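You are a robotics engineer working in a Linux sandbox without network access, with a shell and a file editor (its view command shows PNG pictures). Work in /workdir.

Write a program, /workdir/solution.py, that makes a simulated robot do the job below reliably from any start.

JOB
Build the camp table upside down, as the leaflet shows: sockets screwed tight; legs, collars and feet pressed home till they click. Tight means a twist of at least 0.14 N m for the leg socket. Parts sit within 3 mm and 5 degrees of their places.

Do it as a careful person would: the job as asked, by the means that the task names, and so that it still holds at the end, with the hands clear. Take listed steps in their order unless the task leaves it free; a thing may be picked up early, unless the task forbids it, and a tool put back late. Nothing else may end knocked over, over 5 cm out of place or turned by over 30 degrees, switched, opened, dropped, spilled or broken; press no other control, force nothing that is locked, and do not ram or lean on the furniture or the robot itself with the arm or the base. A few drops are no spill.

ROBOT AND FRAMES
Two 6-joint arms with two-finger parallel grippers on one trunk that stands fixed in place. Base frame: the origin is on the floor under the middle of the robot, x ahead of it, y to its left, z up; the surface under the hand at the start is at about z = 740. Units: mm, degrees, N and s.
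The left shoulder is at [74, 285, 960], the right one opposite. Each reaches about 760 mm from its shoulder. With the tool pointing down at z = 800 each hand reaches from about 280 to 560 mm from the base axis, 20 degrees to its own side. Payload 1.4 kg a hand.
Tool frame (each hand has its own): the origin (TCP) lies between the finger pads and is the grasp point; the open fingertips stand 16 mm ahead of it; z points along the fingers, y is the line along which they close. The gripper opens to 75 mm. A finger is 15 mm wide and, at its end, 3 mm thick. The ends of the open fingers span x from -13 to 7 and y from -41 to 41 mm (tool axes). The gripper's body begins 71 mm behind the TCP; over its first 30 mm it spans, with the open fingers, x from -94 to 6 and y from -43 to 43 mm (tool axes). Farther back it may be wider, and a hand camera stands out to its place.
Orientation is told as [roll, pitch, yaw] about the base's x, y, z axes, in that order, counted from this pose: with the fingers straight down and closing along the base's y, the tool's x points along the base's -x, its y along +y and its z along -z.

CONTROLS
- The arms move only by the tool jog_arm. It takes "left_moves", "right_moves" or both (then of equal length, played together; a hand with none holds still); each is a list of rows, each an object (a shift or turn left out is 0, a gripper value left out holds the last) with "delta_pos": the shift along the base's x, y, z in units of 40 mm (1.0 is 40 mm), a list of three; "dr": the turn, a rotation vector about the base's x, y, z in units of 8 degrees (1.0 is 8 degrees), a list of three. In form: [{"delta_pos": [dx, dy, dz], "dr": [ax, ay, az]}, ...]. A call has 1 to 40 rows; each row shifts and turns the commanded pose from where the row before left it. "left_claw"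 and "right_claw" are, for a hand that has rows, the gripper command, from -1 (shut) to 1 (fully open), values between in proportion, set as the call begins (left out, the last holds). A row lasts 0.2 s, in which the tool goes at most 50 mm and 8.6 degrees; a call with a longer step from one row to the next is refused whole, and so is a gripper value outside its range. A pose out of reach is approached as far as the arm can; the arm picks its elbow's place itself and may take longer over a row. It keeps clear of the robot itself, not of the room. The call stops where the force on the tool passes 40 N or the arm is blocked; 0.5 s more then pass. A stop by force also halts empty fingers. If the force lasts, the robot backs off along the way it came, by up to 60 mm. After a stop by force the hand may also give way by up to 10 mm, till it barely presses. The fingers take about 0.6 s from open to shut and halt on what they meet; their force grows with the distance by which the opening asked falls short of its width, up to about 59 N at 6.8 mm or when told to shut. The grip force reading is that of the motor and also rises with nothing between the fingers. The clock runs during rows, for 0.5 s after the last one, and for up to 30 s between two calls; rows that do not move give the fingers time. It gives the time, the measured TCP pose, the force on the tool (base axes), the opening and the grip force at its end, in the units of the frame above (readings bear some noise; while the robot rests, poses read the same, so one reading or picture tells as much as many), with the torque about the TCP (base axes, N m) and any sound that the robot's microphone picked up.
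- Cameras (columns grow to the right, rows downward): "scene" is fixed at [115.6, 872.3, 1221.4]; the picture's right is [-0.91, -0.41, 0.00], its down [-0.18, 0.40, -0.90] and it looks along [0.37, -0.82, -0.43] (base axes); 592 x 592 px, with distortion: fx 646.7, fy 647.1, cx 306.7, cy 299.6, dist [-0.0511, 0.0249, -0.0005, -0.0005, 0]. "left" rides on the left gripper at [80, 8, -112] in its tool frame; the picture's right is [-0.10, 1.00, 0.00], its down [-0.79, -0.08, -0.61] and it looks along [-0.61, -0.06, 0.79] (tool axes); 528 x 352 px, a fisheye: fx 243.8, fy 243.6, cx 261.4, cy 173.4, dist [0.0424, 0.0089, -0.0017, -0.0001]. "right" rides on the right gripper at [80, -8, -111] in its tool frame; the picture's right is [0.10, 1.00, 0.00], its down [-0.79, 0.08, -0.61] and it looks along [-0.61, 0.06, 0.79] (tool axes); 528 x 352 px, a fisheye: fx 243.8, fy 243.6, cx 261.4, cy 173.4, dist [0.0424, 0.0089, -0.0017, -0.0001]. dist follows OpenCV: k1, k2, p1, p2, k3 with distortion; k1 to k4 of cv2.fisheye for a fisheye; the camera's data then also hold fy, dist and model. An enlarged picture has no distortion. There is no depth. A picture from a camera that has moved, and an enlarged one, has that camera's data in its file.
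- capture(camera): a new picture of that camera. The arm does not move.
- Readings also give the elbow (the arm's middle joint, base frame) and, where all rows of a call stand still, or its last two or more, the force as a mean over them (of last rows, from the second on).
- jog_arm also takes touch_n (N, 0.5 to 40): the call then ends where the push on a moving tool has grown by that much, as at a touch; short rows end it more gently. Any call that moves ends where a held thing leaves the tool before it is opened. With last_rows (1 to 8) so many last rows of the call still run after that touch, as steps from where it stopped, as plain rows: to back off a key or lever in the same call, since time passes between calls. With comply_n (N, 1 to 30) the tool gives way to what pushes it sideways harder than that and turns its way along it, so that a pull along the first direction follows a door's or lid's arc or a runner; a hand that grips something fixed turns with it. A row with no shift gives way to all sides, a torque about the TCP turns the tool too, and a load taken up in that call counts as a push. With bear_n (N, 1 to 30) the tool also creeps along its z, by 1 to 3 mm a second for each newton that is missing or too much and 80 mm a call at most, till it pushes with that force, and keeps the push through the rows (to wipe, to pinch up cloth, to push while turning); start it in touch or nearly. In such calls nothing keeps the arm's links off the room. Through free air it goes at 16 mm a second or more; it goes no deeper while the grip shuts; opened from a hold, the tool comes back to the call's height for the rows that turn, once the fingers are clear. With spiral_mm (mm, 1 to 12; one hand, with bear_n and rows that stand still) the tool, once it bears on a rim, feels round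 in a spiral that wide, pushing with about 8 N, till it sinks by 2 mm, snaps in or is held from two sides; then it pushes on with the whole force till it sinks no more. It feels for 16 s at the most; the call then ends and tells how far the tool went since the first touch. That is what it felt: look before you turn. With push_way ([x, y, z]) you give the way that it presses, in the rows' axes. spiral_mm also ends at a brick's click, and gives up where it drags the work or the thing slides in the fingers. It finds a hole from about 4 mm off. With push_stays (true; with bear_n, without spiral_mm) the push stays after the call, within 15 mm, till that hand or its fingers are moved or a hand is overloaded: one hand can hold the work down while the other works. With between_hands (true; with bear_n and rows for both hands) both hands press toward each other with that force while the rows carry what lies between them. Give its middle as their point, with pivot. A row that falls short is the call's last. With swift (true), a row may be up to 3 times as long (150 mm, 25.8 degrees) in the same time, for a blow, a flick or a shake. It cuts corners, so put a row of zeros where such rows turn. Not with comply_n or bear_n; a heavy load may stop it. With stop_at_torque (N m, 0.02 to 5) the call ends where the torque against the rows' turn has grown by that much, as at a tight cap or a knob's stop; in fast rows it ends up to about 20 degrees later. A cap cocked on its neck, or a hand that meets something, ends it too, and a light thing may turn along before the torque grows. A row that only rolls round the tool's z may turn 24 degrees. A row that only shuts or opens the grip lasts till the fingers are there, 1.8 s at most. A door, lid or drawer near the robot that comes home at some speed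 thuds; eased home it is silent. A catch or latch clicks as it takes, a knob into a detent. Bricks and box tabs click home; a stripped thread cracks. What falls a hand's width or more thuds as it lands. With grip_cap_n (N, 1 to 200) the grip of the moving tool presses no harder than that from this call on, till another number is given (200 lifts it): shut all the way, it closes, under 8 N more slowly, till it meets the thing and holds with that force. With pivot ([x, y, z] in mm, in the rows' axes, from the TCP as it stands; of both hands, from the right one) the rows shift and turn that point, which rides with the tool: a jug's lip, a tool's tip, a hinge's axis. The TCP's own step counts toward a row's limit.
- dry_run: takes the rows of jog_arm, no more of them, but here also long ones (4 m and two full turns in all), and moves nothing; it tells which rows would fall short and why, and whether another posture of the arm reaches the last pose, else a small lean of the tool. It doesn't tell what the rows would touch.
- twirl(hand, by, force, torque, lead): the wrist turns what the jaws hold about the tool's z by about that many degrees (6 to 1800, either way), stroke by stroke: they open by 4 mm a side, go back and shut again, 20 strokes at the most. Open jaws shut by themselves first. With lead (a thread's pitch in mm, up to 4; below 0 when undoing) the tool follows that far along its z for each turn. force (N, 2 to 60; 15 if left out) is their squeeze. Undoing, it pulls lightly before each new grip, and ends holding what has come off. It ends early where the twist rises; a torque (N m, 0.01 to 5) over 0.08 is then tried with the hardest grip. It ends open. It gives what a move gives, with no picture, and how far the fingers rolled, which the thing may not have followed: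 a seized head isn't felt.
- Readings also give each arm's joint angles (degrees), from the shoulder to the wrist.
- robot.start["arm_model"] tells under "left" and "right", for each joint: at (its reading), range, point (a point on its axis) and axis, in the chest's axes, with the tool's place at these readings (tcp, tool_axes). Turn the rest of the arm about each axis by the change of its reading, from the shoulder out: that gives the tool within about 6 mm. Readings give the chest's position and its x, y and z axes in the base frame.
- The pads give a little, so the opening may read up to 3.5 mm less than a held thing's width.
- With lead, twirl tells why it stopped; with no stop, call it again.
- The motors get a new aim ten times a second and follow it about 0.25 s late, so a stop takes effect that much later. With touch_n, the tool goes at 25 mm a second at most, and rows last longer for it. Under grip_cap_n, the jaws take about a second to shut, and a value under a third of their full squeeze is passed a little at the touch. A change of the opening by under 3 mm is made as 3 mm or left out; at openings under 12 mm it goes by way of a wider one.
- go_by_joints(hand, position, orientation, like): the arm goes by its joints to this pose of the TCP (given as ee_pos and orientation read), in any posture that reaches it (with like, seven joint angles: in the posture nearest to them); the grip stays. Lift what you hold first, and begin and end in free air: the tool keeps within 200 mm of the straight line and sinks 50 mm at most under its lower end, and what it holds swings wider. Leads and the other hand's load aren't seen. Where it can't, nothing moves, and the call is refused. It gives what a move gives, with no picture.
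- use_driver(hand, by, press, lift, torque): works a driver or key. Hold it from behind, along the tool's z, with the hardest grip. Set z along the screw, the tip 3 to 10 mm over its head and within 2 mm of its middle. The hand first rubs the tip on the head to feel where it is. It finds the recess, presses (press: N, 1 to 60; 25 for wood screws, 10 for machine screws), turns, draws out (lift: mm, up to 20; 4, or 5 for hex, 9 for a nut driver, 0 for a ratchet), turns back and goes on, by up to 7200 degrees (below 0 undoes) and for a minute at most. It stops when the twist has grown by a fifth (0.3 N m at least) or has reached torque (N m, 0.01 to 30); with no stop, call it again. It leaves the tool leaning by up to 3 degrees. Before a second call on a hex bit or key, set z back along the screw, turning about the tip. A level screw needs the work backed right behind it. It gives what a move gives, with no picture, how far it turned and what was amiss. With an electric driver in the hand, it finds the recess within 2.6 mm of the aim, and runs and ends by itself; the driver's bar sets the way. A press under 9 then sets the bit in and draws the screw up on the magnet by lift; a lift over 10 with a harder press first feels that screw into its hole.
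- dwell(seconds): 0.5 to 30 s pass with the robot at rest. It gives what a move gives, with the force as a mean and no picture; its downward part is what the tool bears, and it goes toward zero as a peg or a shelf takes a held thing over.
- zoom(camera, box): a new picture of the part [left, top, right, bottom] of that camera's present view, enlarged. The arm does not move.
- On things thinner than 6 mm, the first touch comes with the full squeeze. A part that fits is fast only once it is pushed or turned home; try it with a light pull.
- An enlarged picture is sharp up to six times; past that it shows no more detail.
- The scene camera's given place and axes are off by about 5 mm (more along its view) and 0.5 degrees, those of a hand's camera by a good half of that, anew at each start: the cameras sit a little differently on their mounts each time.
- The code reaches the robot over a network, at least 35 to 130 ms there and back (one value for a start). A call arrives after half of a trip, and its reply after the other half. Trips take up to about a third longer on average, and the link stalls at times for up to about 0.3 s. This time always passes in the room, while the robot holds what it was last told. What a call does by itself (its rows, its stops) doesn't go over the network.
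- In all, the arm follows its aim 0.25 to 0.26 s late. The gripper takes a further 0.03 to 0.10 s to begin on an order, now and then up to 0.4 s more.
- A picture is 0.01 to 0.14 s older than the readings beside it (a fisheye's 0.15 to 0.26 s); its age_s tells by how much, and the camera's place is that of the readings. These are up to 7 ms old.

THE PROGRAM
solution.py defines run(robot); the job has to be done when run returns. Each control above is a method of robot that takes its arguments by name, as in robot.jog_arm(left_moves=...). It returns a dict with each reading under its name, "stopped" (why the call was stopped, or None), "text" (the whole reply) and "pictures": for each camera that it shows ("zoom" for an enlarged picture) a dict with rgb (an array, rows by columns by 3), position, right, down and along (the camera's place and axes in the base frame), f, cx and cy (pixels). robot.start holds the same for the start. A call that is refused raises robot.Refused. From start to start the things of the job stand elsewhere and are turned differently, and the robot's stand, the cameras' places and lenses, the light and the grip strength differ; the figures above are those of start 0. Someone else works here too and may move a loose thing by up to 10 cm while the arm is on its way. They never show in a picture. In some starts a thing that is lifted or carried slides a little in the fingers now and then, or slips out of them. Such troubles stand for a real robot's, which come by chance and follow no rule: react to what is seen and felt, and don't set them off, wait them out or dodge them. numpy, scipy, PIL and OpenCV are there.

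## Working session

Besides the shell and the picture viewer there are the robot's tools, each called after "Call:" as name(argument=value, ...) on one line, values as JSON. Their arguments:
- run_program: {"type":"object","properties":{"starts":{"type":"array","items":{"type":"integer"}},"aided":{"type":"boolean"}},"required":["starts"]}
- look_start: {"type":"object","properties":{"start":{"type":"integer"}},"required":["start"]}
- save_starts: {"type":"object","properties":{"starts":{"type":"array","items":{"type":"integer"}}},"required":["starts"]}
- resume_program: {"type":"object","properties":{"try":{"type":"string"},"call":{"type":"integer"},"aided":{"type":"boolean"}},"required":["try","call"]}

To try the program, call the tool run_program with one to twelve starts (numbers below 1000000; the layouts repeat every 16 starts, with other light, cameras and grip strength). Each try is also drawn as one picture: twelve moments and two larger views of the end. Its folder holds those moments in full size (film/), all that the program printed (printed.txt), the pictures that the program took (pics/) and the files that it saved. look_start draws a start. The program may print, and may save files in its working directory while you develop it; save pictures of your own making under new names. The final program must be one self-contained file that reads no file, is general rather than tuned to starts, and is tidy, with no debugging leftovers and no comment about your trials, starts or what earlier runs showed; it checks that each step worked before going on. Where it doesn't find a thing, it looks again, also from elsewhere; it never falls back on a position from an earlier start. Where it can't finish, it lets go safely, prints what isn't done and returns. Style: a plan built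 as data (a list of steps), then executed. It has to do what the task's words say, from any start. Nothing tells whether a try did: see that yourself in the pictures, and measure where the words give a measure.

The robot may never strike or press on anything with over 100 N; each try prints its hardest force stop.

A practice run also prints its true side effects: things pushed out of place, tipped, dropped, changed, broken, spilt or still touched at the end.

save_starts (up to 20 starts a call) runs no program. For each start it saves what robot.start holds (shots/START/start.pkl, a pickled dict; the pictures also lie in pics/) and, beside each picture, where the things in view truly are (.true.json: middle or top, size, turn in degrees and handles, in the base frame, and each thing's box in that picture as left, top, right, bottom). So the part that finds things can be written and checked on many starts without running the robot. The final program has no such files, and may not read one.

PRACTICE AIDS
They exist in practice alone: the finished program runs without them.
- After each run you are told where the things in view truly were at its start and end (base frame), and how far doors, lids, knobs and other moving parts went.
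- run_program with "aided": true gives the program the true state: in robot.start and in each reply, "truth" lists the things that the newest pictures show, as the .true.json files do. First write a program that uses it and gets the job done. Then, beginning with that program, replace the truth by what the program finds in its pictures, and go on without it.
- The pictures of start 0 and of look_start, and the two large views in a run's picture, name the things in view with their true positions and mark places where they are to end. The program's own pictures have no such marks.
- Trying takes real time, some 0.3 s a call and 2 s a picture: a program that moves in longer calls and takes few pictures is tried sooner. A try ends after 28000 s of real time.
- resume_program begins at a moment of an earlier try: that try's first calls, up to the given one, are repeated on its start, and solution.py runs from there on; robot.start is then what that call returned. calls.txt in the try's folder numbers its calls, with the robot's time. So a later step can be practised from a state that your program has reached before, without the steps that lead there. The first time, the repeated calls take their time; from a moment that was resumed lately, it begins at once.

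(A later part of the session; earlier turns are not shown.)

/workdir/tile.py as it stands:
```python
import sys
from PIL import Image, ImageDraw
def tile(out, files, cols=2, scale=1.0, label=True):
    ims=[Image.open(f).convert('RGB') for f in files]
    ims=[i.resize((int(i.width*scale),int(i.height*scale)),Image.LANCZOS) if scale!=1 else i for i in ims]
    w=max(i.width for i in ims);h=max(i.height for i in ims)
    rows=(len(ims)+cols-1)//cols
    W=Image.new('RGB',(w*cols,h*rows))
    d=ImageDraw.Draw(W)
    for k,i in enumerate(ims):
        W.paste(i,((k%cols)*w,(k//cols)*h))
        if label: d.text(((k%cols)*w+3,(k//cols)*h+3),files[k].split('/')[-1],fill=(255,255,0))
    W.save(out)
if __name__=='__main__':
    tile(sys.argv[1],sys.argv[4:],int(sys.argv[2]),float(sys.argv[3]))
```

```bash
cd /workdir; W=170 dev/o 028_start32 770 850 all | grep -v -e ' obs ' -e 'fit leg' | head -70
```

```text
[772 1421] = 0.35
[772 1421] = [507.8 38.6 874.5]
[772 1421] release left <long brace left 0> [513.2 40.4 861. ]
[773 1422] . ease [507. 37.6 876.2] lag [-0.1 0.1 -0.1 0.4 0.5 -1.4] F [-0.5 0.7 -0.7] Mz -0.07 w 7.2
[774 1423] . grip [507. 37.6 876.2] lag [-0.1 0.1 0. 0.4 0.5 -1.4] F [0.6 0.1 0.9] Mz 0.0 w 14.2
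[775 1425] confirm right <long brace top 0>
[779 1432] remeasure right <long brace top 0>
[780 1432] refit long brace [514.9 39.2 867.7] tilt 0.4 q0.73 v0.7 moved [-0.3 0.1 -0. 0.8 0.1 1.7]
[780 1432] = True
[780 1432] CHECKPOINT cp10 pics 207 cpu 211
[780 1432] perform long brace/2
[780 1432] thread long brace/2
[780 1432] deliver long brace/2
[780 1432] route long brace [428.4 442.2 764. ] [M(left ga0+ w7 [-0. 0. 14.] S[349.8 82.8 861. ]t0)] 0s
[780 1432] grasp <long brace board None> M(left ga0+ w7 [-0. 0. 14.] S[349.8 82.8 861. ]t0)
[781 1435] . grip [ 306.8 302.8 1232. ] lag [ 0.2 0.1 -0.1 0.1 -0.1 -0.2] F [-0.2 0.2 -0.3] Mz -0.01 w 21.2
[784 1443] remeasure left <long brace board None>
[785 1443] refit long brace [427. 443.6 764.2] tilt 0.6 q0.78 v0.6 moved [-0.1 -0.6 0.5 -1.5 1.5 0.2]
[785 1443] = True
[788 1448] . grip [428. 443.5 772.1] lag [0. 0.2 0.1 0.2 0.6 1.5] F [ 1.2 -0.4 1.1] Mz -0.09 w 7.8
[789 1449] place left <long brace left None> S[349.8 82.8 861. ]t0
[791 1455] measure_hold left <long brace left None>
[792 1455] fit long brace [351. 86.7 964.4] tilt 1.0 q0.81 n145 moved [-0.3 0.1 -0.1 0.5 1.2 2.4]
[793 1456] gauge left <long brace left None> [<leg top 2> <leg top 3>]
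[797 1460] fit long brace [350.7 83.6 951.7] tilt 0.7 q0.72 n250 moved [-0.6 0.1 0.6 -0.9 1.4 1. ]
[797 1460] sd [ 4. 6.9 4.3 9.5 7.8 10.2] eyes [-205. -220. 146.] [-203. -218. 146.]
[801 1464] fit long brace [352.8 83.9 950.2] tilt 0.9 q0.71 n536 moved [-0.7 0.6 0.1 1.3 1.6 -0.5]
[801 1464] sd [1.4 4.1 0.7 2.6 1.4 4.9] eyes [-207. -220. 148.] [-205. -219. 147.] [-253. -77. 97.] [-254. -78. 97.]
[804 1469] seek [348.6 80.5 948.1]
[805 1470] . seek [350.1 80.6 948. ] lag [ 0.6 0.6 -0.3 -1.5 -0.1 -3.4] F [ 0.6 -0.5 2.1] Mz -0.05 w 7.8
[806 1471] . seek [348.3 80.8 946.5] lag [ 0.5 0.4 -0.2 -0.9 0.1 -2.9] F [-0.5 1.1 0.2] Mz -0.04 w 7.8
[807 1472] . seek [347.9 80.6 946.2] lag [ 0.7 0.5 -0.1 -0.8 0.8 -3.6] F [-0.3 1.7 1.4] Mz 0.02 w 7.8
[808 1474] . seek [347.9 80.4 946.2] lag [ 0.9 0.7 -0.1 -1.1 1.5 -4.6] F [1.3 0.6 3. ] Mz 0.02 w 7.8
[809 1475] . seek [348.3 81. 945.8] lag [ 1. 0.6 -0.2 -2. 1.3 -5.2] F [1. 0. 2.9] Mz 0.01 w 7.8
[810 1476] . seek [348.6 81.8 945.2] lag [ 0.9 0.5 -0.4 -1.6 0.5 -4.6] F [-0.5 1.5 1.4] Mz -0.04 w 7.8
[811 1477] . seek [348.1 81.4 945.3] lag [ 1. 0.7 -0.3 -2.2 1.5 -4.7] F [ 3.1 -1.3 3.4] Mz -0.04 w 7.8
[812 1478] . seek [348.1 81.3 944.9] lag [ 0.7 0.3 -0.4 -1.5 0.1 -4.3] F [-0.5 2.3 1.4] Mz -0.03 w 7.8
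[813 1479] . seek [348.3 83.7 943.1] lag [ 0.6 0.4 -0.5 -1.2 -0.3 -2.4] F [ 0.1 -0.2 -0.4] Mz -0.02 w 7.8
[814 1480] . seek [347.8 81.6 941.7] lag [ 0.3 0.1 -0.3 -0.2 -1.2 0.3] F [-0.1 1. -0.6] Mz -0.07 w 7.8
[814 1480] = True
[814 1480] lower [348.6 80.5 873.1] -1
[823 1493] = -0.22
[823 1493] = [348.6 80.5 873.1]
[823 1493] release left <long brace left 2> [350.3 84.6 860.6]
[824 1494] . ease [349.2 83.2 873.2] lag [-0. 0. -0.1 -0.7 -1.3 -0.3] F [ 0.6 0.1 -0.4] Mz -0.02 w 7.8
[825 1496] . grip [349.1 83. 873.2] lag [-0. 0. -0.1 -0.6 -1. -0.3] F [ 1.2 -0.8 0.1] Mz 0.03 w 20.6
[826 1497] confirm right <long brace top 2>
[830 1508] remeasure right <long brace top 2>
[831 1508] refit long brace [349.7 84.9 869.1] tilt 1.5 q0.88 v0.6 moved [-1.4 0.4 -0.2 0.2 -0.1 3.5]
[831 1508] = True
[831 1508] SETBACK the long brace is stuck on the legs
[831 1508] FAILED _perform2 long brace/2 the long brace is stuck on the legs
[831 1508] recover
[831 1508] CHECKPOINT cp11 pics 220 cpu 219
[831 1508] perform long brace/2
[831 1508] thread long brace/2
[831 1508] confirm left <long brace top 2>
[835 1517] remeasure left <long brace top 2>
[836 1517] refit long brace [349.4 82.3 866.5] tilt 0.1 q0.78 v1.0 moved [ 1.3 -0.3 0.2 0.2 -0.3 -2.6]
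[836 1517] = True
[836 1517] CHECKPOINT cp12 pics 223 cpu 221
[836 1517] perform short brace/0
[836 1517] thread short brace/0
[836 1517] deliver short brace/0
[836 1517] route short brace [432. 267.7 763.6] [M(left ga33+ w7 [-6.4 2.9 15.7] S[397. -65.1 870.6]t0)] 0s
[836 1517] grasp <short brace board None> M(left ga33+ w7 [-6.4 2.9 15.7] S[397. -65.1 870.6]t0)
[837 1520] . grip [352.8 81.3 978.9] lag [ 0. 0. 0. 0.1 -0.1 0.1] F [ 0.7 -0.3 0. ] Mz 0.03 w 20.6
[839 1524] remeasure left <short brace board None>
[840 1524] refit short brace [431.1 267.1 764.4] tilt 0.4 q0.85 v1.0 moved [ 0.3 -0.2 -0.3 -0.9 -0.7 1. ]
[840 1524] = True
```

```bash
cd /workdir; W=170 dev/o 028_start37 895 934 all | grep -v -e 'fit leg' | grep -v ' sd '| head -40; ls runs/028_start37/dbg | grep -E '^09(1|2)' | tr '\n' ' '; python tile.py /tmp/a.png 3 0.8 runs/028_start37/dbg/091*_meas* runs/028_start37/dbg/0926_gauge*  runs/028_start37/dbg/09[01]*refit*
```

```text
[895 1786] = 0.70
[895 1786] = [309.9 122.4 900.3]
[895 1786] press [309.9 122.4 900.3]
[896 1786] . press [310. 122.1 900.9] lag [ 1.5 2.4 0.5 -9.7 7.4 -10.7] F [-0.1 0.4 1.3] Mz 0.0 w 10.4
[897 1788] . press [309.8 122.7 899.8] lag [ 3.4 4.8 0.3 -19.6 14.2 -19.7] F [-1.7 0.1 4.3] Mz 0.03 w 10.4
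[898 1788] . press [309.6 123.2 899.4] lag [ 5.2 7.3 0.3 -29.8 21.3 -29.7] F [-0.1 -0.6 8.7] Mz 0.02 w 10.4
[899 1790] . press [309.2 123.4 898.8] lag [ 6.9 9.7 0.4 -40. 29. -38. ] F [-0.5 0.6 12.4] Mz 0.01 w 10.4
[900 1790] . press [307.2 124.1 896.9] lag [ 8.6 12.2 0.5 -49. 36.3 -44.3] F [-0.7 1. 13.1] Mz -0.05 w 10.4 heard: snap
[900 1790] = True
[900 1790] release left <leg left 2> [313.1 119.6 775.9]
[901 1792] . ease [309.6 121.7 900.1] lag [ 0.7 0.8 -0. -2.4 2.4 -3.3] F [-0.2 1.9 -1.6] Mz -0.01 w 10.4
[902 1793] . grip [310.8 121.1 901.5] lag [ 0.7 1.1 0.2 -3.6 3. -4.7] F [ 0.3 0.1 -0.6] Mz 0.0 w 25.6
[903 1795] CHECKPOINT cp11 pics 397 cpu 764
[903 1795] perform long brace/0
[903 1795] thread long brace/0
[903 1795] deliver long brace/0
[903 1795] route long brace [430.6 532.2 763.9] [M(left ga15+ w7 [-0. -2.5 14.4] S[505.5 213.5 860.9]t0)] 0s
[903 1795] grasp <long brace board None> M(left ga15+ w7 [-0. -2.5 14.4] S[505.5 213.5 860.9]t0)
[904 1797] . grip [283.7 138.1 939.4] lag [-0.6 -0.7 0.2 1.9 -1.2 -0.2] F [-0.3 0.8 -0.1] Mz 0.02 w 20.5
[907 1806] obs l True tool/top moved [ 0.1 0. -0.2 0.2 0.2 0.6] top [-11.4 422.1 230.5] board [ 0.6 433.9 205.3 751.9]
[907 1806] remeasure left <long brace board None>
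[908 1806] refit long brace [432.2 531.8 763.9] tilt 0.3 q0.54 v0.6 moved [ 0. -0.3 0.1 1.7 -0.4 0. ]
[908 1806] = True
[912 1811] . grip [432.7 530.4 774.3] lag [-0.1 -0.1 -0. -0.9 -1.4 -0.4] F [-0.9 -0.4 -0.9] Mz 0.0 w 7.6
[913 1813] place left <long brace left None> S[505.5 213.5 860.9]t0
[915 1818] obs l True tool/top moved [ 0.1 -0. 0.1 -0. 0.3 -0.1] top [-11.4 422.2 230.5] board [ 0.6 433.9 205.3 751.9]
[915 1818] measure_hold left <long brace left None>
[916 1818] fit long brace [502.8 215.6 960.3] tilt 5.2 q0.69 n110 moved [-5.7 1.2 -1.3 -0. -0.1 -5.5]
[917 1820] gauge left <long brace left None> [<leg top 0> <leg top 1>]
[919 1824] obs r True tool/top moved [ 0.2 0.1 -0.1 0.2 0.6 0.5] top [-11.4 422.2 230.5] board [ 0.6 433.8 205.3 751.8]
[921 1824] fit long brace [509.7 213.9 951.6] tilt 2.6 q0.54 n331 moved [ 2.4 -0.9 -0.6 3.2 1.8 0.6]
[924 1829] obs r True tool/top moved [-0. 0.2 0.1 -1. 0.2 -0.2] top [-11.4 422.2 230.5] board [ 0.6 433.8 205.3 751.8]
[926 1829] fit long brace [507.3 212.7 950.5] tilt 2.4 q0.38 n672 moved [ 2.4 -0.5 -0.5 0.7 0.8 -0.6]
[928 1834] obs ignored
[928 1834] obs r True tool/top moved [ 0. -0. -0. 0. -0. 0.] top [-11.4 422.2 230.5] board [ 0.6 433.8 205.3 751.8]
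[930 1834] fit long brace [506.6 213.8 951.4] tilt 2.7 q0.35 n904 moved [ 2.8 -0.4 0.3 0. 2. 0.3]
[932 1838] obs r True tool/top moved [-0. 0.1 0.1 -0.3 -0. -0.3] top [-11.4 422.2 230.5] board [ 0.6 433.8 205.3 751.8]
[934 1838] fit long brace [507.3 213.1 952. ] tilt 3.0 q0.36 n950 moved [ 3. -0.5 -0.3 0.6 1.3 0.8]
[934 1838] SETBACK the long brace and its seat can't be made out
[934 1838] FAILED _perform2 long brace/0 the long brace and its seat can't be made out
0916_measure_hold_longbrace_63_0.jpg 0921_anchored_leg_64_0.jpg 0921_anchored_leg_65_0.jpg 0921_gauge_longbrace_66_0.jpg 0921_gauge_longbrace_66_1.jpg 0926_anchored_leg_67_0.jpg 0926_anchored_leg_68_0.jpg 0926_anchored_leg_69_0.jpg 0926_anchored_leg_70_0.jpg 0926_gauge_longbrace_71_0.jpg 0926_gauge_longbrace_71_1.jpg 0926_gauge_longbrace_71_2.jpg 0926_gauge_longbrace_71_3.jpg 0928_obs.jpg 
```

View /tmp/a.png

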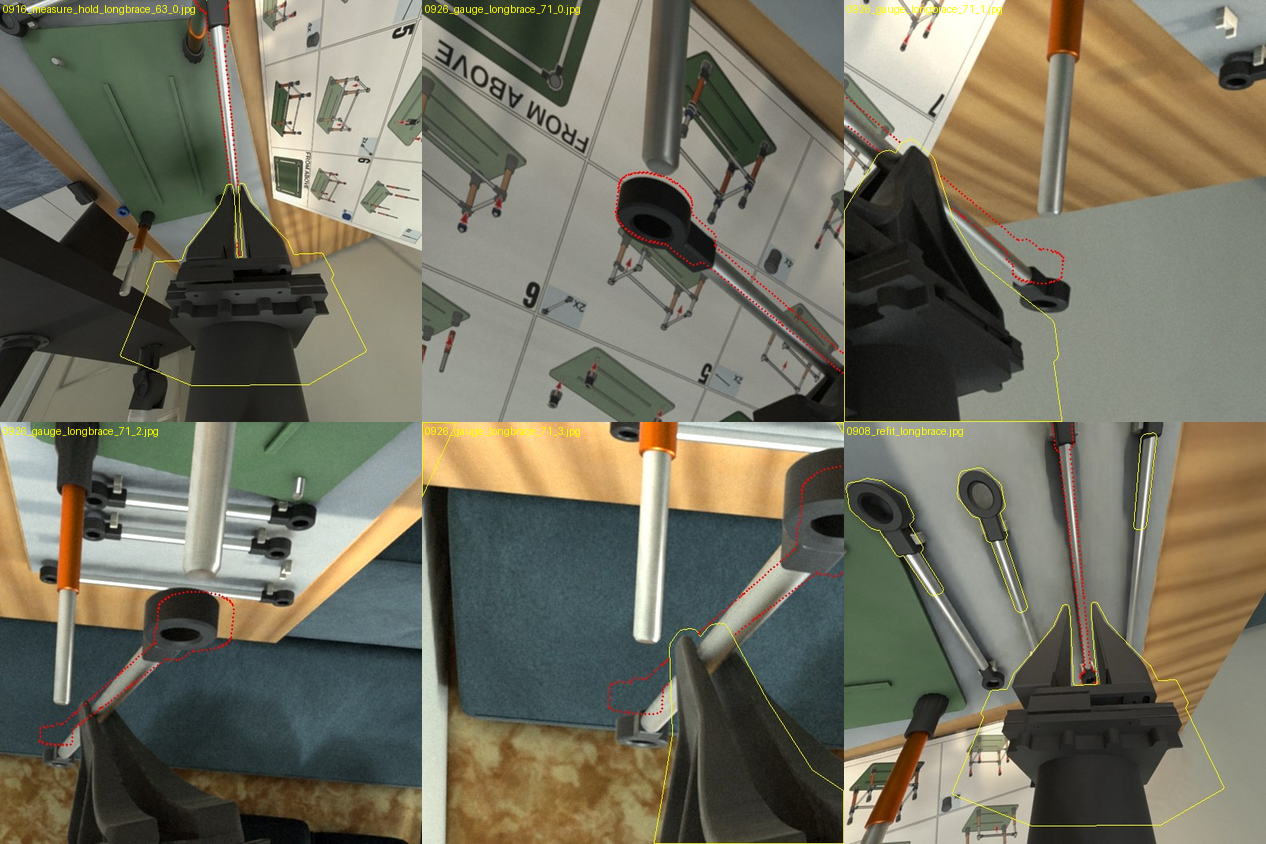

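```bash
cd /workdir; grep -n 'perform long\|perform short' runs/028_start{42,38,33}/out.txt | cut -c1-90; W=150 dev/o 028_start42 780 850 all | grep -v -e 'fit leg' -e ' obs ' | head -70
```

```text
runs/028_start42/out.txt:801:[820 1468] perform long brace/0
runs/028_start42/out.txt:852:[863 1524] perform long brace/2
runs/028_start42/out.txt:898:[909 1583] perform short brace/0
runs/028_start42/out.txt:947:[954 1641] perform short brace/1
runs/028_start42/out.txt:1023:[1020 1722] perform short brace/0
runs/028_start38/out.txt:655:[683 1219] perform long brace/0
runs/028_start38/out.txt:709:[734 1281] perform long brace/2
runs/028_start38/out.txt:800:[808 1373] perform long brace/0
runs/028_start38/out.txt:808:[810 1373] perform long brace/2
runs/028_start38/out.txt:841:[834 1419] perform long brace/2
runs/028_start38/out.txt:870:[856 1457] perform short brace/0
runs/028_start38/out.txt:919:[895 1503] perform short brace/1
runs/028_start38/out.txt:982:[944 1563] perform short brace/0
runs/028_start38/out.txt:1010:[966 1596] perform short brace/1
runs/028_start38/out.txt:1278:[1053 2199] perform short brace/0
runs/028_start38/out.txt:1306:[1072 2256] perform short brace/1
runs/028_start33/out.txt:933:[903 1640] perform long brace/0
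runs/028_start33/out.txt:1310:[1008 2381] perform long brace/0
runs/028_start33/out.txt:1358:[1050 2469] perform long brace/0
runs/028_start33/out.txt:1382:[1070 2502] perform short brace/1
[780 1414] . press [398.3 216.8 857.3] lag [ -9.4 6.1 0.2 -20.2 -33.9 -67.5] F [-1.8 -2.8 10.8] Mz 0.06 w 14.4 heard: snap
[780 1414] = True
[780 1414] release right <leg right 3> [414.9 223.6 776.2]
[781 1415] . ease [399.7 217.6 860.8] lag [-0.1 0.5 0.3 -1.4 -0.7 -3.6] F [-0.5 -2.6 -2.4] Mz 0.01 w 14.4
[782 1416] . grip [400.4 219.5 864. ] lag [-0.6 0.6 0.3 -2.1 -2.6 -6.8] F [ 0.1 -0.3 0.4] Mz 0.02 w 30.3
[783 1418] CHECKPOINT cp08 pics 228 cpu 289
[783 1418] perform leg/2
[783 1418] press leg/2
[783 1418] deliver leg/2
[783 1418] route leg [ 603.4 -326.4 832.2] [M(right ga30+ w12 [ -4.7 0. 123.2] S[339.8 -25.3 776.2]t0)] 1s
[783 1418] grasp <leg board None> M(right ga30+ w12 [ -4.7 0. 123.2] S[339.8 -25.3 776.2]t0)
[784 1420] . grip [382.7 194.6 881.8] lag [ 0.4 -0.3 -0.2 1.6 2.7 5.7] F [1.3 0.8 0.1] Mz 0.03 w 26.6
[787 1429] remeasure right <leg board None>
[788 1429] = True
[794 1436] . grip [ 598.9 -328. 874.9] lag [ 0. -0.2 0.1 0.1 0.2 -0.5] F [-0.3 0.9 1.1] Mz -0.01 w 10.7
[795 1438] place right <leg right None> S[339.8 -25.3 776.2]t0
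[797 1442] measure_hold right <leg right None>
[799 1443] gauge right <leg right None> [<socket top 2>]
[803 1448] fit socket [338.7 -28.7 798.5] tilt 0.0 q0.51 n141 moved [ 0. -0. 0. -1. -3.3 0.2]
[803 1448] fit socket [339.2 -29.6 798.4] tilt 0.0 q0.88 n110 moved [-0. -0. 0. -0.5 -4.2 0.1]
[803 1448] sd [ 1. 1. 14.6 1.6 1.7 6.5] eyes [-202. 219. 142.] [-86. -91. 179.]
[804 1450] seek [335.5 -33.1 919.8]
[805 1451] . seek [335.5 -33.1 916.5] lag [ 0.1 0. -0.1 -0.1 0.1 -0.3] F [-0.5 -0.9 -0.1] Mz -0.02 w 10.7
[806 1452] . seek [335.2 -33.6 914.1] lag [-0.1 0.3 0. -0.8 -0.4 0.7] F [ 1.2 0.8 -0.7] Mz 0.02 w 10.7
[807 1453] . seek [335.5 -33.6 912.1] lag [ 0.1 0.2 0.1 -0.1 0.5 1. ] F [-0.4 -0.3 -1.1] Mz 0.06 w 10.7
[807 1453] = True
[807 1453] lower [335.5 -33.1 897.8] -1
[811 1457] . slide [335.2 -33.4 899.6] lag [-0.1 0.3 0.1 0.2 0.4 -8.6] F [-1.1 -1.2 6.9] Mz 0.02 w 10.7
[811 1457] = 1.86
[811 1457] = [335.5 -33.1 897.8]
[811 1457] press [335.5 -33.1 897.8]
[812 1458] . press [334.7 -33.4 899.9] lag [-2. 2. 0.2 -6.2 -6.1 -9.8] F [-0.9 -0.6 1. ] Mz 0.04 w 10.7
[813 1459] . press [334.7 -34.1 899.1] lag [ -3.8 3.8 0.3 -13.3 -12. -17.8] F [-0.1 -0.5 5.5] Mz 0.0 w 10.7
[814 1460] . press [333.5 -33.2 898.9] lag [ -5.4 5.6 0.2 -19.4 -19.7 -26.9] F [-0.8 -1.2 8. ] Mz -0.02 w 10.7
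[815 1461] . press [333.5 -33.6 898.4] lag [ -7.1 7.4 0.3 -27. -26.2 -34.7] F [-1. -0.6 12.3] Mz 0.01 w 10.7
[816 1462] . press [333.2 -34.6 897.7] lag [ -8.9 9.1 0.3 -34.3 -32.3 -42. ] F [ 0. -0.4 13.6] Mz 0.04 w 10.7
[817 1463] . press [332. -34.9 896.6] lag [-10.3 10.7 0.2 -41. -39.3 -48.4] F [-0.3 0.6 15.8] Mz 0.0 w 10.7 heard: snap
[817 1463] = True
[817 1463] release right <leg right 2> [339.7 -25.4 776.3]
[818 1464] . ease [335.5 -33.9 899.5] lag [-0.5 0.8 0.3 -3.5 -1. -3. ] F [ 0.8 0.4 -0.1] Mz 0.08 w 10.7
[819 1466] . grip [335.3 -34.4 900.5] lag [-0.6 1. 0.4 -3.3 -0.5 -4. ] F [1.1 0.7 1.1] Mz 0.01 w 25.5
[820 1468] CHECKPOINT cp09 pics 235 cpu 293
[820 1468] perform long brace/0
[820 1468] thread long brace/0
[820 1468] deliver long brace/0
[820 1468] route long brace [481.7 382.3 764.3] [M(left ga30+ w7 [-0. -5.3 14.2] S[539.9 50.1 861.3]t0)] 0s
[820 1468] grasp <long brace board None> M(left ga30+ w7 [-0. -5.3 14.2] S[539.9 50.1 861.3]t0)
[821 1469] . grip [218.4 98.5 910.7] lag [-0.1 -0.1 0. 0.2 -0.1 0.3] F [-0.6 -0.6 1.1] Mz -0.03 w 13.7
[824 1478] remeasure left <long brace board None>
[825 1478] refit long brace [483. 382.9 764.3] tilt 0.1 q0.73 v0.6 moved [-0. -0.1 0.1 1.1 0.8 0.3]
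[825 1478] = True
[829 1483] . grip [482.9 378.1 774.3] lag [-0. -0.1 -0. 0.1 0. -0.2] F [-0.7 0.9 0.5] Mz -0.01 w 7.4
[830 1484] place left <long brace left None> S[539.9 50.1 861.3]t0
[832 1490] measure_hold left <long brace left None>
[833 1490] fit long brace [537.4 51.7 965.8] tilt 1.0 q0.93 n138 moved [-0.2 0. -0.3 0.5 1.3 -0.6]
[836 1493] gauge left <long brace left None> [<leg top 0> <leg top 1>]
[840 1496] fit long brace [536.6 51.7 949.9] tilt 2.7 q0.85 n171 moved [-1.2 -2.4 2.2 -2.5 2. -1.8]
[840 1496] sd [ 3.6 6.6 7.3 15.4 8.1 11.3] eyes [-317. -199. 147.]
[844 1500] fit long brace [535.8 51.6 950.8] tilt 2.7 q0.74 n347 moved [-0.9 -2.4 2.2 -3.2 1.9 -0.8]
[844 1500] sd [1.3 4. 1.7 4.4 2.5 6.8] eyes [-316. -198. 146.] [-156. -293. 65.]
[848 1506] seek [537.8 48.4 951.8]
[849 1507] . seek [539.5 49.1 952.2] lag [-0.1 1.1 -0.3 -1.6 -0.8 -4. ] F [ 1.2 -0.6 0.2] Mz 0.05 w 7.4
[850 1508] . seek [537.3 49.6 952.3] lag [ 0. 1.1 -0.1 -1.6 -1.4 -6.4] F [-1. 1.5 0.1] Mz -0.02 w 7.4
```

```bash
cd /workdir; W=150 dev/o 028_start42 850 1030 all | grep -v -e 'fit leg' -e ' obs ' -e measure_hold -e ' grip ' -e ' ease '| head -110; ls runs/028_start42 runs/028_start42/film
```

```text
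[850 1508] . seek [537.3 49.6 952.3] lag [ 0. 1.1 -0.1 -1.6 -1.4 -6.4] F [-1. 1.5 0.1] Mz -0.02 w 7.4
[851 1509] . seek [537.1 48.3 951.7] lag [-0. 1.3 -0. -2.3 -0.4 -8.4] F [-1.6 0.6 0.7] Mz 0.01 w 7.4
[852 1510] . seek [537.9 48.7 948.1] lag [ 0.1 1.7 0.1 -3.9 -0.4 -7.3] F [-2.6 2. 0.5] Mz 0.01 w 7.4
[853 1511] . seek [539.2 49.5 948.8] lag [-0.3 0.7 0.2 -1.7 -2.2 -1.7] F [-3.1 1.4 -1.6] Mz 0.05 w 7.4
[853 1511] = True
[853 1511] lower [537.8 48.4 876.8] -1
[854 1512] = 70.26
[854 1512] = [537.8 48.4 876.8]
[854 1512] release left <long brace left 0> [539.9 49.6 860.6]
[857 1516] confirm right <long brace top 0>
[858 1516] remeasure right <long brace top 0>
[859 1516] refit long brace [539.9 49.6 875.5] tilt 2.3 q0.39 v0.6 moved [ 2.2 -0.6 -0.3 0.7 -0.5 9.9]
[859 1516] = False
[862 1524] remeasure right <long brace top 0>
[863 1524] refit long brace [536.1 50.6 864.9] tilt 0.7 q0.49 v0.8 moved [-0.7 0.2 0.1 0.2 -0.2 -0.7]
[863 1524] = True
[863 1524] CHECKPOINT cp10 pics 249 cpu 302
[863 1524] perform long brace/2
[863 1524] thread long brace/2
[863 1524] deliver long brace/2
[863 1524] route long brace [481.3 440. 763.6] [M(left ga15+ w7 [-2.3 0. 13.7] S[371.8 95.2 860.6]t0)] 0s
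[863 1524] grasp <long brace board None> M(left ga15+ w7 [-2.3 0. 13.7] S[371.8 95.2 860.6]t0)
[867 1535] remeasure left <long brace board None>
[868 1535] refit long brace [482.3 442.1 763.9] tilt 0.3 q0.78 v0.7 moved [-0.1 -0.3 0.4 1.2 2.1 0.3]
[868 1535] = True
[875 1544] place left <long brace left None> S[371.8 95.2 860.6]t0
[878 1550] fit long brace [372. 100.6 966.3] tilt 3.1 q0.86 n118 moved [ 2.4 -0.6 -0.2 0.3 0.5 2.9]
[879 1551] gauge left <long brace left None> [<leg top 2> <leg top 3>]
[883 1554] fit long brace [370.8 94.7 950.7] tilt 1.0 q0.78 n253 moved [-1.1 -0.2 1.2 -2.1 1.7 1.4]
[883 1554] sd [3.1 6.7 3.2 7.9 6.6 9.2] eyes [-202. -213. 148.] [-202. -212. 147.]
[887 1559] fit long brace [374.4 93.4 948.7] tilt 0.7 q0.58 n482 moved [-0.7 0.5 -0.7 1.5 0.3 -0.7]
[887 1559] sd [1.5 5.1 0.7 2.2 2. 5.2] eyes [-206. -211. 150.] [-206. -211. 149.] [ 3. -320. 95.] [ 2. -323. 94.]
[890 1563] seek [370.5 94.2 947.2]
[891 1564] . seek [371.8 95.6 945.1] lag [-0.4 0.3 -0.1 -1.4 -1.3 -1.4] F [0.2 0.1 0.3] Mz -0.09 w 7.8
[892 1565] . seek [371.5 95.8 942.4] lag [-0.6 0.2 0.1 -1.5 -1.2 0.2] F [ 0.3 -0.7 0. ] Mz -0.02 w 7.8
[893 1566] . seek [371.7 96. 940.8] lag [-0.5 0.1 -0.1 -1.2 -1.7 0.6] F [-0.6 -0.1 0.3] Mz -0.05 w 7.8
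[893 1566] = True
[893 1566] lower [370.5 94.2 872.2] -1
[904 1579] . slide [371. 94. 873.4] lag [-0.1 0.8 0.2 -0.6 0.2 -9.3] F [-0.2 0.3 6.8] Mz -0.08 w 7.8
[904 1579] = 1.22
[904 1579] = [370.5 94.2 872.2]
[904 1579] release left <long brace left 2> [371.8 95.6 860.5]
[907 1583] confirm right <long brace top 2>
[908 1583] remeasure right <long brace top 2>
[909 1583] refit long brace [370.9 95. 865.5] tilt 0.3 q0.84 v0.6 moved [ 0.3 -0.1 0.5 -1. -0. -0.1]
[909 1583] = True
[909 1583] CHECKPOINT cp11 pics 261 cpu 309
[909 1583] perform short brace/0
[909 1583] thread short brace/0
[909 1583] deliver short brace/0
[909 1583] route short brace [482.6 266. 763.5] [M(left ga33+ w7 [-6.4 2.9 15.7] S[419.5 -52.8 870.5]t0)] 0s
[909 1583] grasp <short brace board None> M(left ga33+ w7 [-6.4 2.9 15.7] S[419.5 -52.8 870.5]t0)
[913 1595] remeasure left <short brace board None>
[914 1595] refit short brace [482.5 265.9 763.8] tilt 0.3 q0.76 v1.0 moved [ 0. -0.3 -0.3 -0.2 0. 0.4]
[914 1595] = True
[921 1604] place left <short brace left None> S[419.5 -52.8 870.5]t0
[924 1609] fit short brace [413.6 -46.9 964.6] tilt 0.7 q0.76 n238 moved [ 0.3 -0.4 0.4 -0.1 0.2 0.2]
[925 1610] gauge left <short brace left None> [<leg top 0> <leg top 2>]
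[929 1614] fit short brace [418.7 -55.4 949.9] tilt 1.6 q0.75 n262 moved [ 1.7 -0.7 0.1 -1.1 -2.3 0. ]
[929 1614] sd [4.9 2.7 3.1 9.6 7.4 8.6] eyes [-254. -154. 147.] [-253. -155. 147.]
[933 1618] fit short brace [420.6 -54.3 948.9] tilt 3.0 q0.81 n580 moved [ 3. -1.3 -0.6 0.5 -1.2 -1.1]
[933 1618] sd [2.9 1.3 1.2 1.4 1.8 4.6] eyes [-256. -156. 148.] [-255. -156. 148.] [ -56. -240. 120.] [ -56. -241. 120.]
[936 1622] seek [414. -47.4 951.3]
[937 1623] . seek [414.4 -47.9 950.3] lag [-0. 0.3 -0.3 -0.4 0.5 -2.6] F [0.4 1.1 0.9] Mz 0.01 w 7.0
[938 1624] . seek [414.4 -46.7 947.9] lag [ 0.1 0.4 -0.1 -1.5 0.6 -2.3] F [-0.5 0.8 0.5] Mz 0.04 w 7.0
[939 1625] . seek [414.5 -46.3 947.2] lag [ 0.4 0.6 -0.2 -2.5 1.3 -3.8] F [ 0.3 -0.4 0.8] Mz -0.05 w 7.0
[940 1626] . seek [414.4 -47. 946.3] lag [ 0.1 0.1 -0.2 -0.6 -0. -0.1] F [ 1. -1.2 -1.3] Mz 0.02 w 7.0
[940 1626] = True
[940 1626] lower [414. -47.4 886.3] -1
[949 1637] = 2.69
[949 1637] = [414. -47.4 886.3]
[949 1637] release left <short brace left 0> [420.9 -52.9 870.2]
[952 1641] confirm right <short brace top 0>
[953 1641] remeasure right <short brace top 0>
[954 1641] refit short brace [420.7 -53.1 877.8] tilt 1.1 q0.77 v1.0 moved [-0.3 -1.1 0.1 -0.7 -0. 2.7]
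[954 1641] = True
[954 1641] SETBACK the short brace is stuck on the legs
[954 1641] FAILED _perform2 short brace/0 the short brace is stuck on the legs
[954 1641] recover
[954 1641] CHECKPOINT cp12 pics 273 cpu 316
[954 1641] perform short brace/1
[954 1641] thread short brace/1
[954 1641] deliver short brace/1
[954 1641] route short brace [482.2 323.8 763.2] [M(left ga15+ w7 [-2.3 0. 13.7] S[488.4 198.1 870.2]t0)] 0s
[954 1641] grasp <short brace board None> M(left ga15+ w7 [-2.3 0. 13.7] S[488.4 198.1 870.2]t0)
[958 1650] remeasure left <short brace board None>
[959 1650] refit short brace [481.6 325.7 763.8] tilt 0.3 q0.75 v0.9 moved [ 0.3 -0.2 0.4 -0.6 1.8 0.6]
[959 1650] = True
[963 1656] place left <short brace left None> S[488.4 198.1 870.2]t0
[964 1659] . follow [487.9 198.8 961.9] lag [-0.1 0.1 0. -1.5 -0.2 0.9] F [-5.7 1.9 -2.9] Mz -0.08 w 7.8
[966 1659] fit short brace [485.8 200.2 962.3] tilt 0.3 q0.67 n197 moved [ 0.1 0.1 -0. -1.7 0.4 -0.3]
[967 1661] gauge left <short brace left None> [<leg top 1> <leg top 3>]
[971 1665] fit short brace [489.6 198.2 949. ] tilt 1.1 q0.79 n267 moved [ 0.7 1.2 -0.3 1.1 -0. -1.3]
[971 1665] sd [4.5 2.7 4.7 7. 9.8 7.7] eyes [-217. -224. 120.] [-216. -224. 120.]
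[975 1669] fit short brace [488.8 196.3 949.1] tilt 1.2 q0.70 n528 moved [-0.8 -0.4 0.8 0.2 -1.8 -1.2]
[975 1669] sd [3.2 1.3 1.9 1.8 3. 4.6] eyes [-216. -222. 120.] [-215. -222. 120.] [ 4. -272. 57.] [ 5. -276. 57.]
[976 1671] seek [488.6 199.6 950.5]
[977 1672] . seek [490.5 199.5 951.3] lag [ 0.1 1. -0.1 -2. 0.1 -4.4] F [ 0.6 -0.5 0.9] Mz 0.03 w 7.8
[978 1673] . seek [489.3 200.3 950.3] lag [ 0.2 1. 0.2 -2.4 -0.6 -4.6] F [-6.3 1.3 -0.6] Mz 0.04 w 7.8
[979 1674] . seek [489. 198.9 950.8] lag [ 0.2 1.4 0.2 -3. 0.4 -6.4] F [ 1.3 -0.2 2.6] Mz 0.0 w 7.8
[980 1675] . seek [489. 200.2 950.6] lag [ 0.5 1.7 0.2 -3.7 -0.4 -7.4] F [-1. 0.1 1. ] Mz 0.0 w 7.8
[981 1676] . seek [488.8 198.8 950.2] lag [ 0.2 2.1 0.2 -4.4 0.5 -8.3] F [-1.9 0.2 1. ] Mz -0.03 w 7.8
[982 1677] . seek [489. 199.7 950.4] lag [ 0.2 2. 0.2 -4.2 0.1 -8.5] F [-2.7 0.2 0.5] Mz 0.0 w 7.8
[983 1678] . seek [489.5 200.5 950.2] lag [ 0.1 2.2 0.1 -5.7 -0.2 -8.3] F [-2.8 1.3 0.8] Mz -0.03 w 7.8
[984 1679] . seek [488.7 198.4 950.2] lag [ 0.3 2.3 0.2 -5.1 0.1 -8.2] F [-1.5 1.2 0.4] Mz 0.01 w 7.8
[985 1680] . seek [489.3 200.5 950.5] lag [ 0.2 2.4 0.1 -5.1 0.2 -8.5] F [-0.6 -0.1 2.1] Mz 0.03 w 7.8
[986 1681] . seek [488.4 198.5 950.1] lag [ 0.3 2.5 0.2 -6.3 0.7 -8.2] F [ 1.9 -0.4 2. ] Mz 0.04 w 7.8
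[987 1682] . seek [489.1 199.9 950.3] lag [ 0.2 2.6 0. -4.6 -0.3 -8.3] F [-1. 0.3 1.8] Mz 0.02 w 7.8
[988 1683] . seek [488.8 200.2 950.4] lag [ 0.3 2.8 0.2 -6.5 1. -8.4] F [ 1.7 -0.5 3.3] Mz 0.06 w 7.8
[988 1683] = False
runs/028_start42:
calls.txt
cp00.pkl
cp01.pkl
cp02.pkl
cp03.pkl
cp04.pkl
cp05.pkl
cp06.pkl
cp07.pkl
cp08.pkl
cp09.pkl
cp10.pkl
cp11.pkl
cp12.pkl
cp13.pkl
cp14.pkl
cp15.pkl
cp16.pkl
cp17.pkl
cp18.pkl
cp19.pkl
cp20.pkl
cp21.pkl
dbg
dump
film
film.png
jog.txt
out.txt
pics
printed.txt
solution.py

runs/028_start42/film:
00_0s.png
01_62s.png
02_126s.png
03_212s.png
04_331s.png
05_513s.png
06_790s.png
07_979s.png
08_1209s.png
09_1490s.png
10_1832s.png
11_2236s.png
```

```bash
cd /workdir; W=140 dev/o 028_start38 695 835 all | grep -v -e 'fit leg' -e measure_hold -e ' grip ' -e ' ease ' -e remeasure -e ' sd ' | sed -e 's/tool.top moved.*top/top/' | awk '/\. seek/{n++; if(n%3) next} {print}' | head -120
```

```text
[695 1242] fit long brace [539. 47.5 963.8] tilt 1.0 q0.71 n108 moved [ 1.1 -0.3 0.8 -0. 0. 1.7]
[696 1243] gauge left <long brace left None> [<leg top 0> <leg top 1>]
[698 1246] obs r True top [-14.7 462.7 65.1] board [ -0.6 488.8 45.2 752. ]
[700 1246] fit long brace [544.3 46.2 948.8] tilt 2.5 q0.80 n244 moved [-1.6 -2.6 -1.7 -0.5 0.1 -1.1]
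[702 1249] obs r True top [-14.7 462.7 65. ] board [ -0.6 488.8 45.3 752. ]
[704 1249] fit long brace [544.3 46.2 948.3] tilt 2.4 q0.64 n513 moved [-2. -2.3 -1.7 -0.5 0.1 -1.5]
[709 1256] seek [541.1 46. 950. ]
[712 1259] . seek [541.2 44.7 950.2] lag [ 0.5 1.6 -0.2 -3.3 1.9 -8.4] F [-0.3 0.6 1.6] Mz -0.04 w 7.2
[715 1262] . seek [541.9 46.3 949.4] lag [ 1. 2.4 -0.3 -6.2 2. -12.1] F [-1.6 0. 1.6] Mz 0.07 w 7.2
[718 1264] . seek [540.3 45.1 938.3] lag [ 0.3 0.6 -0. -1.4 2. 1.7] F [ 1.8 -1.6 -0.6] Mz 0.05 w 7.2
[718 1264] = True
[718 1264] lower [541.1 46. 875. ] -1
[729 1277] = 0.24
[729 1277] = [541.1 46. 875. ]
[729 1277] release left <long brace left 0> [544.9 43.5 861. ]
[732 1281] confirm right <long brace top 0>
[733 1281] obs r True top [-14.7 462.5 64.5] board [ -0.6 488.8 45.2 752. ]
[734 1281] refit long brace [544.7 42.8 869.4] tilt 0.4 q0.69 v0.5 moved [-0.4 0.1 0. 0. -0. 3.4]
[734 1281] = True
[734 1281] SETBACK the long brace is stuck on the legs
[734 1281] FAILED _perform2 long brace/0 the long brace is stuck on the legs
[734 1281] recover
[734 1281] CHECKPOINT cp09 pics 188 cpu 188
[734 1281] perform long brace/2
[734 1281] thread long brace/2
[734 1281] deliver long brace/2
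[734 1281] route long brace [492.6 430.2 764. ] [M(left ga15+ w7 [-2.3 0. 13.7] S[380.3 86.1 861. ]t0)] 0s
[734 1281] grasp <long brace board None> M(left ga15+ w7 [-2.3 0. 13.7] S[380.3 86.1 861. ]t0)
[738 1291] obs l True top [-14.4 459.5 67. ] board [ -0.6 488.9 45.1 752. ]
[739 1291] refit long brace [493.8 431.9 764.2] tilt 0.3 q0.70 v0.7 moved [-0.1 -0.3 0.6 0.9 1.8 0.3]
[739 1291] = True
[743 1297] place left <long brace left None> S[380.3 86.1 861. ]t0
[745 1304] obs l True top [-14.2 461.5 63.9] board [ -0.6 488.9 45.1 751.9]
[746 1304] fit long brace [382. 89.5 967.9] tilt 3.9 q0.80 n84 moved [ 3. -0.7 -0.3 0.1 -0.1 5.4]
[747 1305] gauge left <long brace left None> [<leg top 2> <leg top 3>]
[749 1309] obs r True top [-14.4 462.1 63.4] board [ -0.6 488.8 45.1 751.9]
[751 1309] fit long brace [383.2 84.2 951.7] tilt 1.4 q0.70 n221 moved [-0.8 -0.8 -0.8 0.5 1.1 0.1]
[753 1313] obs r True top [-14.3 462. 63.5] board [ -0.6 488.8 45.1 751.9]
[755 1313] fit long brace [383. 84.9 949.5] tilt 1.8 q0.59 n461 moved [-1.7 -0.4 -0.4 0.3 1.7 -2. ]
[758 1318] seek [382.9 82.9 945.5]
[761 1321] . seek [382.8 82.8 948.4] lag [ 0.3 1.2 0.1 -1. -0.4 -8.3] F [-0.7 1.3 3.9] Mz -0.01 w 7.6
[764 1324] . seek [383.7 83.2 948.3] lag [ 0.4 1.3 -0. -2. -0.6 -10.2] F [-1. 0.7 6.1] Mz -0.06 w 7.6
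[767 1326] . seek [383.3 83.7 948.3] lag [ 0.5 1.2 0.1 -1.7 0.3 -10.2] F [ 0.9 -0.6 6.6] Mz -0.04 w 7.6
[770 1329] . seek [383. 83.2 948.3] lag [ 0.5 1.2 0.1 -2.7 1. -10.2] F [ 0.5 -0.1 5.1] Mz -0.03 w 7.6
[770 1329] = False
[772 1332] gauge left <long brace left None> [<leg top 2> <leg top 3>]
[774 1335] obs r True top [-14.5 463.1 62.7] board [ -0.6 488.8 45. 751.8]
[776 1335] fit long brace [381.9 83.6 948.2] tilt 0.7 q0.76 n251 moved [ 0.7 0.2 1.3 -0.9 1.2 0.6]
[778 1339] obs r True top [-14.5 463. 63.1] board [ -0.6 488.8 45. 751.8]
[780 1339] fit long brace [382.2 83.9 946.2] tilt 1.0 q0.73 n494 moved [ 0.7 0.6 1.2 -0.7 1.4 -1.4]
[782 1342] seek [384.5 81.3 946.9]
[785 1345] . seek [383.3 81.1 947. ] lag [ 0.1 0. 0.3 1.2 -0.1 -5.7] F [1.3 0.2 4.7] Mz -0.1 w 7.6
[788 1348] . seek [384. 82.4 947. ] lag [ 0.3 0.2 0.4 1.9 -1.6 -7.6] F [-1.3 1.2 1.5] Mz -0.07 w 7.6
[791 1351] . seek [384. 82.9 943.8] lag [-0.2 0.1 0.5 2.6 -1.6 -4.6] F [-0.8 0.6 -0.2] Mz -0.02 w 7.6
[794 1354] . seek [383.6 82. 943.7] lag [-0.7 -0.2 0.6 3.9 -2.8 -1.5] F [0.3 0.5 1.5] Mz -0.14 w 7.6
[794 1354] = True
[794 1354] lower [384.5 81.3 871.9] -1
[797 1358] . slide [384. 82.3 929.9] lag [ -0. 0.8 0.3 0.4 -1.1 -11.6] F [ 0.2 -0.6 6. ] Mz -0.03 w 7.6
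[797 1358] = 57.97
[797 1358] = [384.5 81.3 871.9]
[797 1358] release left <long brace left 2> [380.7 84.3 860.8]
[800 1362] confirm right <long brace top 2>
[801 1362] obs r True top [-14.3 463.1 63.7] board [ -0.6 488.8 45. 751.8]
[804 1369] obs r True top [-14.5 463.3 63.6] board [ -0.6 488.7 44.9 751.8]
[805 1369] refit long brace [380.3 84.2 922.5] tilt 3.7 q0.43 v0.5 moved [ 3.6 -0.9 -0. -0.7 -0.7 56.7]
[805 1369] = False
[807 1373] obs r True top [-14.4 463. 63.4] board [ -0.6 488.7 44.9 751.8]
[808 1373] refit long brace [380.1 83.7 912.8] tilt 2.8 q0.82 v0.3 moved [ 2.7 -0.7 0.3 -0.6 -0.9 47. ]
[808 1373] = True
[808 1373] SETBACK the long brace is stuck on the legs
[808 1373] FAILED _perform2 long brace/2 the long brace is stuck on the legs
[808 1373] recover
[808 1373] CHECKPOINT cp10 pics 209 cpu 202
[808 1373] perform long brace/0
[808 1373] thread long brace/0
[808 1373] confirm right <long brace top 0>
[809 1373] obs r True top [-14.4 462. 63.4] board [ -0.5 488.7 45. 751.8]
[810 1373] refit long brace [545.1 42.2 867.8] tilt 0.1 q0.82 v0.6 moved [ 0.3 -0.1 -0. 0.7 -0.1 -1.4]
[810 1373] = True
[810 1373] CHECKPOINT cp11 pics 211 cpu 203
[810 1373] perform long brace/2
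[810 1373] thread long brace/2
[810 1373] confirm left <long brace top 2>
[811 1373] obs ignored
[811 1373] obs l True top [-14.4 462. 63.4] board [ -0.5 488.7 45. 751.8]
[814 1382] obs l True top [-14. 462.6 61.5] board [ -0.5 488.7 45. 751.8]
[815 1382] refit long brace [379.8 81.4 937.3] tilt 3.8 q0.41 v1.0 moved [ 1. -0.2 -0.5 0.2 0.2 24.4]
[815 1382] = False
[817 1388] obs l True top [-14.1 462. 62. ] board [ -0.6 488.6 45. 751.8]
[818 1388] refit long brace [381.1 82.1 932. ] tilt 2.3 q0.82 v0.3 moved [-0.4 0.2 -1.1 2.2 0.2 19.2]
[818 1388] = True
[818 1388] grasp <long brace top 2> M(left ga21+ w7 [-2.9 -2.8 15.6] S[381.2 82.3 927.1]t2)
[821 1400] obs l True top [-14.1 461.5 62. ] board [ -0.6 488.7 45. 751.8]
[824 1404] lower [377.5 87.2 875.5] -1
[826 1406] . slide [379.2 87.8 939.4] lag [ -0.6 1. 0.9 -1.9 -0.7 -13.6] F [-2.3 0.4 8.6] Mz -0.23 w 7.0
[826 1406] = 63.88
[826 1406] release left <long brace left 2> [379.1 82.8 860.8]
[829 1410] confirm right <long brace top 2>
[830 1410] obs r True top [-14.3 462. 62.1] board [ -0.6 488.7 45. 751.9]
[833 1419] obs r True top [-14.5 462.3 63.2] board [ -0.6 488.6 44.9 751.8]
[834 1419] refit long brace [380.5 83.5 922.4] tilt 7.3 q0.82 v0.3 moved [ 7. -1.8 -0.4 0.5 -0.9 56.5]
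[834 1419] = True
[834 1419] SETBACK the long brace is stuck on the legs
[834 1419] FAILED _perform2 long brace/2 the long brace is stuck on the legs
[834 1419] recover
[834 1419] CHECKPOINT cp12 pics 220 cpu 211
[834 1419] perform long brace/2
[834 1419] thread long brace/2
[834 1419] confirm left <long brace top 2>
[835 1419] obs ignored
[835 1419] obs l True top [-14.5 462.3 63.2] board [ -0.6 488.6 44.9 751.8]
```

```bash
cd /workdir; grep -h ' obs [lr]' runs/028_start38/out.txt | sed -e 's/tool.top moved.*top \[/top [/' -e 's/  */ /g' | awk '{gsub(/[\[\]]/,""); for(i=1;i<=NF;i++) if($i=="top"){x=$(i+2);y=$(i+3); if((x-px)^2+(y-py)^2>64) print; px=x;py=y}}' | head -20; echo; grep -h ' obs [lr]' runs/028_start36/out.txt | sed -e 's/tool.top moved.*top \[/top [/' -e 's/  */ /g' | awk '{gsub(/[\[\]]/,""); for(i=1;i<=NF;i++) if($i=="top"){x=$(i+2);y=$(i+3); if((x-px)^2+(y-py)^2>64) print; px=x;py=y}}' | head; W=150 dev/o 028_start36 0 245 | grep -v -e identify -e remeasure | head -60
```

```text
3 0 obs l True top  -2.7 487.9 44.4 board  -2.5 485.3 47.2 750.7
179 364 obs r True top  -1.4 461.3 58.8 board  -0.5 487.5 43.7 751.4
286 572 obs r True top  -3. 457.4 71.5 board  -0.6 487.2 44.4 751.4
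298 585 obs r True top  -6.1 447.9 66.2 board  -0.6 487.2 44.4 751.4
423 808 obs l True top -10.6 454.9 65.7 board  -0.6 487.3 44.8 752.4
997 1672 obs l True top -17.4 429.8 -55.4 board  -0.5 488.4 44.8 751.8
1010 1800 obs l True top -13.7 439.4 -4.4 board  -0.5 488.4 44.8 751.8
1296 3000 obs l True top -15.7 442.6 -12.2 board  -0.6 488.6 44.8 751.6
1328 3042 obs l True top  -15.3 418.2 -100.6 board  -0.6 488.6 44.8 751.6
1575 3847 obs r True top -12.1 455.3 -94.2 board  -0.6 488.6 44.7 751.6

3 0 obs l True top  6.2 554.6 74.8 board  6.3 553.8 53.5 751.8
4 0 obs r True top  2.6 547. 82.9 board  2.6 547.2 51.5 756.8
13 18 obs l True top  3.3 543.3 91.1 board  3.4 546.7 52.5 754.6
29 44 obs r True top  0.8 535.9 93.4 board  0.9 538.7 38.4 757.8
1146 2952 obs l True top  -5.4 565.2 86.2 board  -1.8 549.7 26.7 752. 
1688 4337 obs r True top  -4.3 572.3 129.  board  -2. 549.9 24.8 751.6
[0 0] get_bearings
[8 8] fit x [-3.8 1.3 2.7] tilt 0.1 q0.69 n242 moved [ 0.1 -0. -0.1 -3.8 1.3 2.7]
[11 14] fit x [-3.8 1.3 2.9] tilt 0.1 q0.71 n243 moved [ 0.1 -0. -0.1 -3.8 1.3 2.9]
[14 18] fit x [-3.8 1.3 2.8] tilt 0.1 q0.69 n243 moved [ 0.1 -0. -0.1 -3.8 1.3 2.8]
[17 23] fit x [-3.8 1.3 2.9] tilt 0.1 q0.68 n242 moved [ 0. -0. -0.1 -3.8 1.3 2.9]
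[21 32] fit x [ 0.7 0.1 -0.8] tilt 0.1 q0.65 n253 moved [ 0.1 -0. -0. 0.7 0.1 -0.8]
[24 36] fit x [ 0.8 0.1 -0.9] tilt 0.1 q0.67 n252 moved [ 0.1 -0. -0. 0.8 0.1 -0.9]
[27 40] fit x [ 0.8 0.1 -0.8] tilt 0.1 q0.67 n253 moved [ 0.1 -0. -0. 0.8 0.1 -0.8]
[30 44] fit x [ 0.8 0.1 -0.9] tilt 0.1 q0.68 n252 moved [ 0.1 -0. -0. 0.8 0.1 -0.9]
[30 44] survey {'socket': 4, 'leg': 4, 'long brace': 2, 'short brace': 2, 'collar': 4, 'foot': 4}
[228 590] CHECKPOINT cp00 pics 195 cpu 504
[228 590] perform socket/1
[228 590] screw socket/1
[228 590] deliver socket/1
[228 590] route socket [ 362.3 -141.4 751.5] [M(right ga90+ w30 [-9.5 0. 5.6] S[ 424.9 -201.3 769. ]t96) M(right ga60+ w24 [-8.2 0. 35.2] S[ 451.9 -15
[228 590] shift_aside <socket board None> M(right ga90+ w30 [-9.5 0. 5.6] S[ 424.9 -201.3 769. ]t96)
[228 590] grasp <socket board None> M(right ga90+ w30 [-9.5 0. 5.6] S[ 424.9 -201.3 769. ]t96)
[233 635] refit socket [ 356.4 -147.9 756. ] tilt 94.8 q0.06 v0.2 moved [ 0. -0. -11.9 -6. -6.8 4.6]
[233 635] confirm right <socket board None>
[235 635] refit socket [ 356.9 -148. 756.2] tilt 94.8 q0.08 v0.2 moved [ 0. -0.1 -11.1 -5.5 -6.9 4.8]
[238 640] refit socket [ 367.9 -150.6 763.3] tilt 94.8 q0.09 v0.5 moved [ 0. -0.1 11.3 5. -8.8 12. ]
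[241 645] refit socket [ 359.4 -146.3 755.2] tilt 94.9 q0.14 v0.1 moved [ 0. 0. -13.3 -3.1 -4.4 4.5]
[241 645] SETBACK a socket isn't where it should be
[241 645] FAILED _perform2 socket/1 a socket isn't where it should be
[241 645] recover
[241 645] survey {'socket': 4, 'leg': 4, 'long brace': 2, 'short brace': 2, 'collar': 4, 'foot': 4}
```

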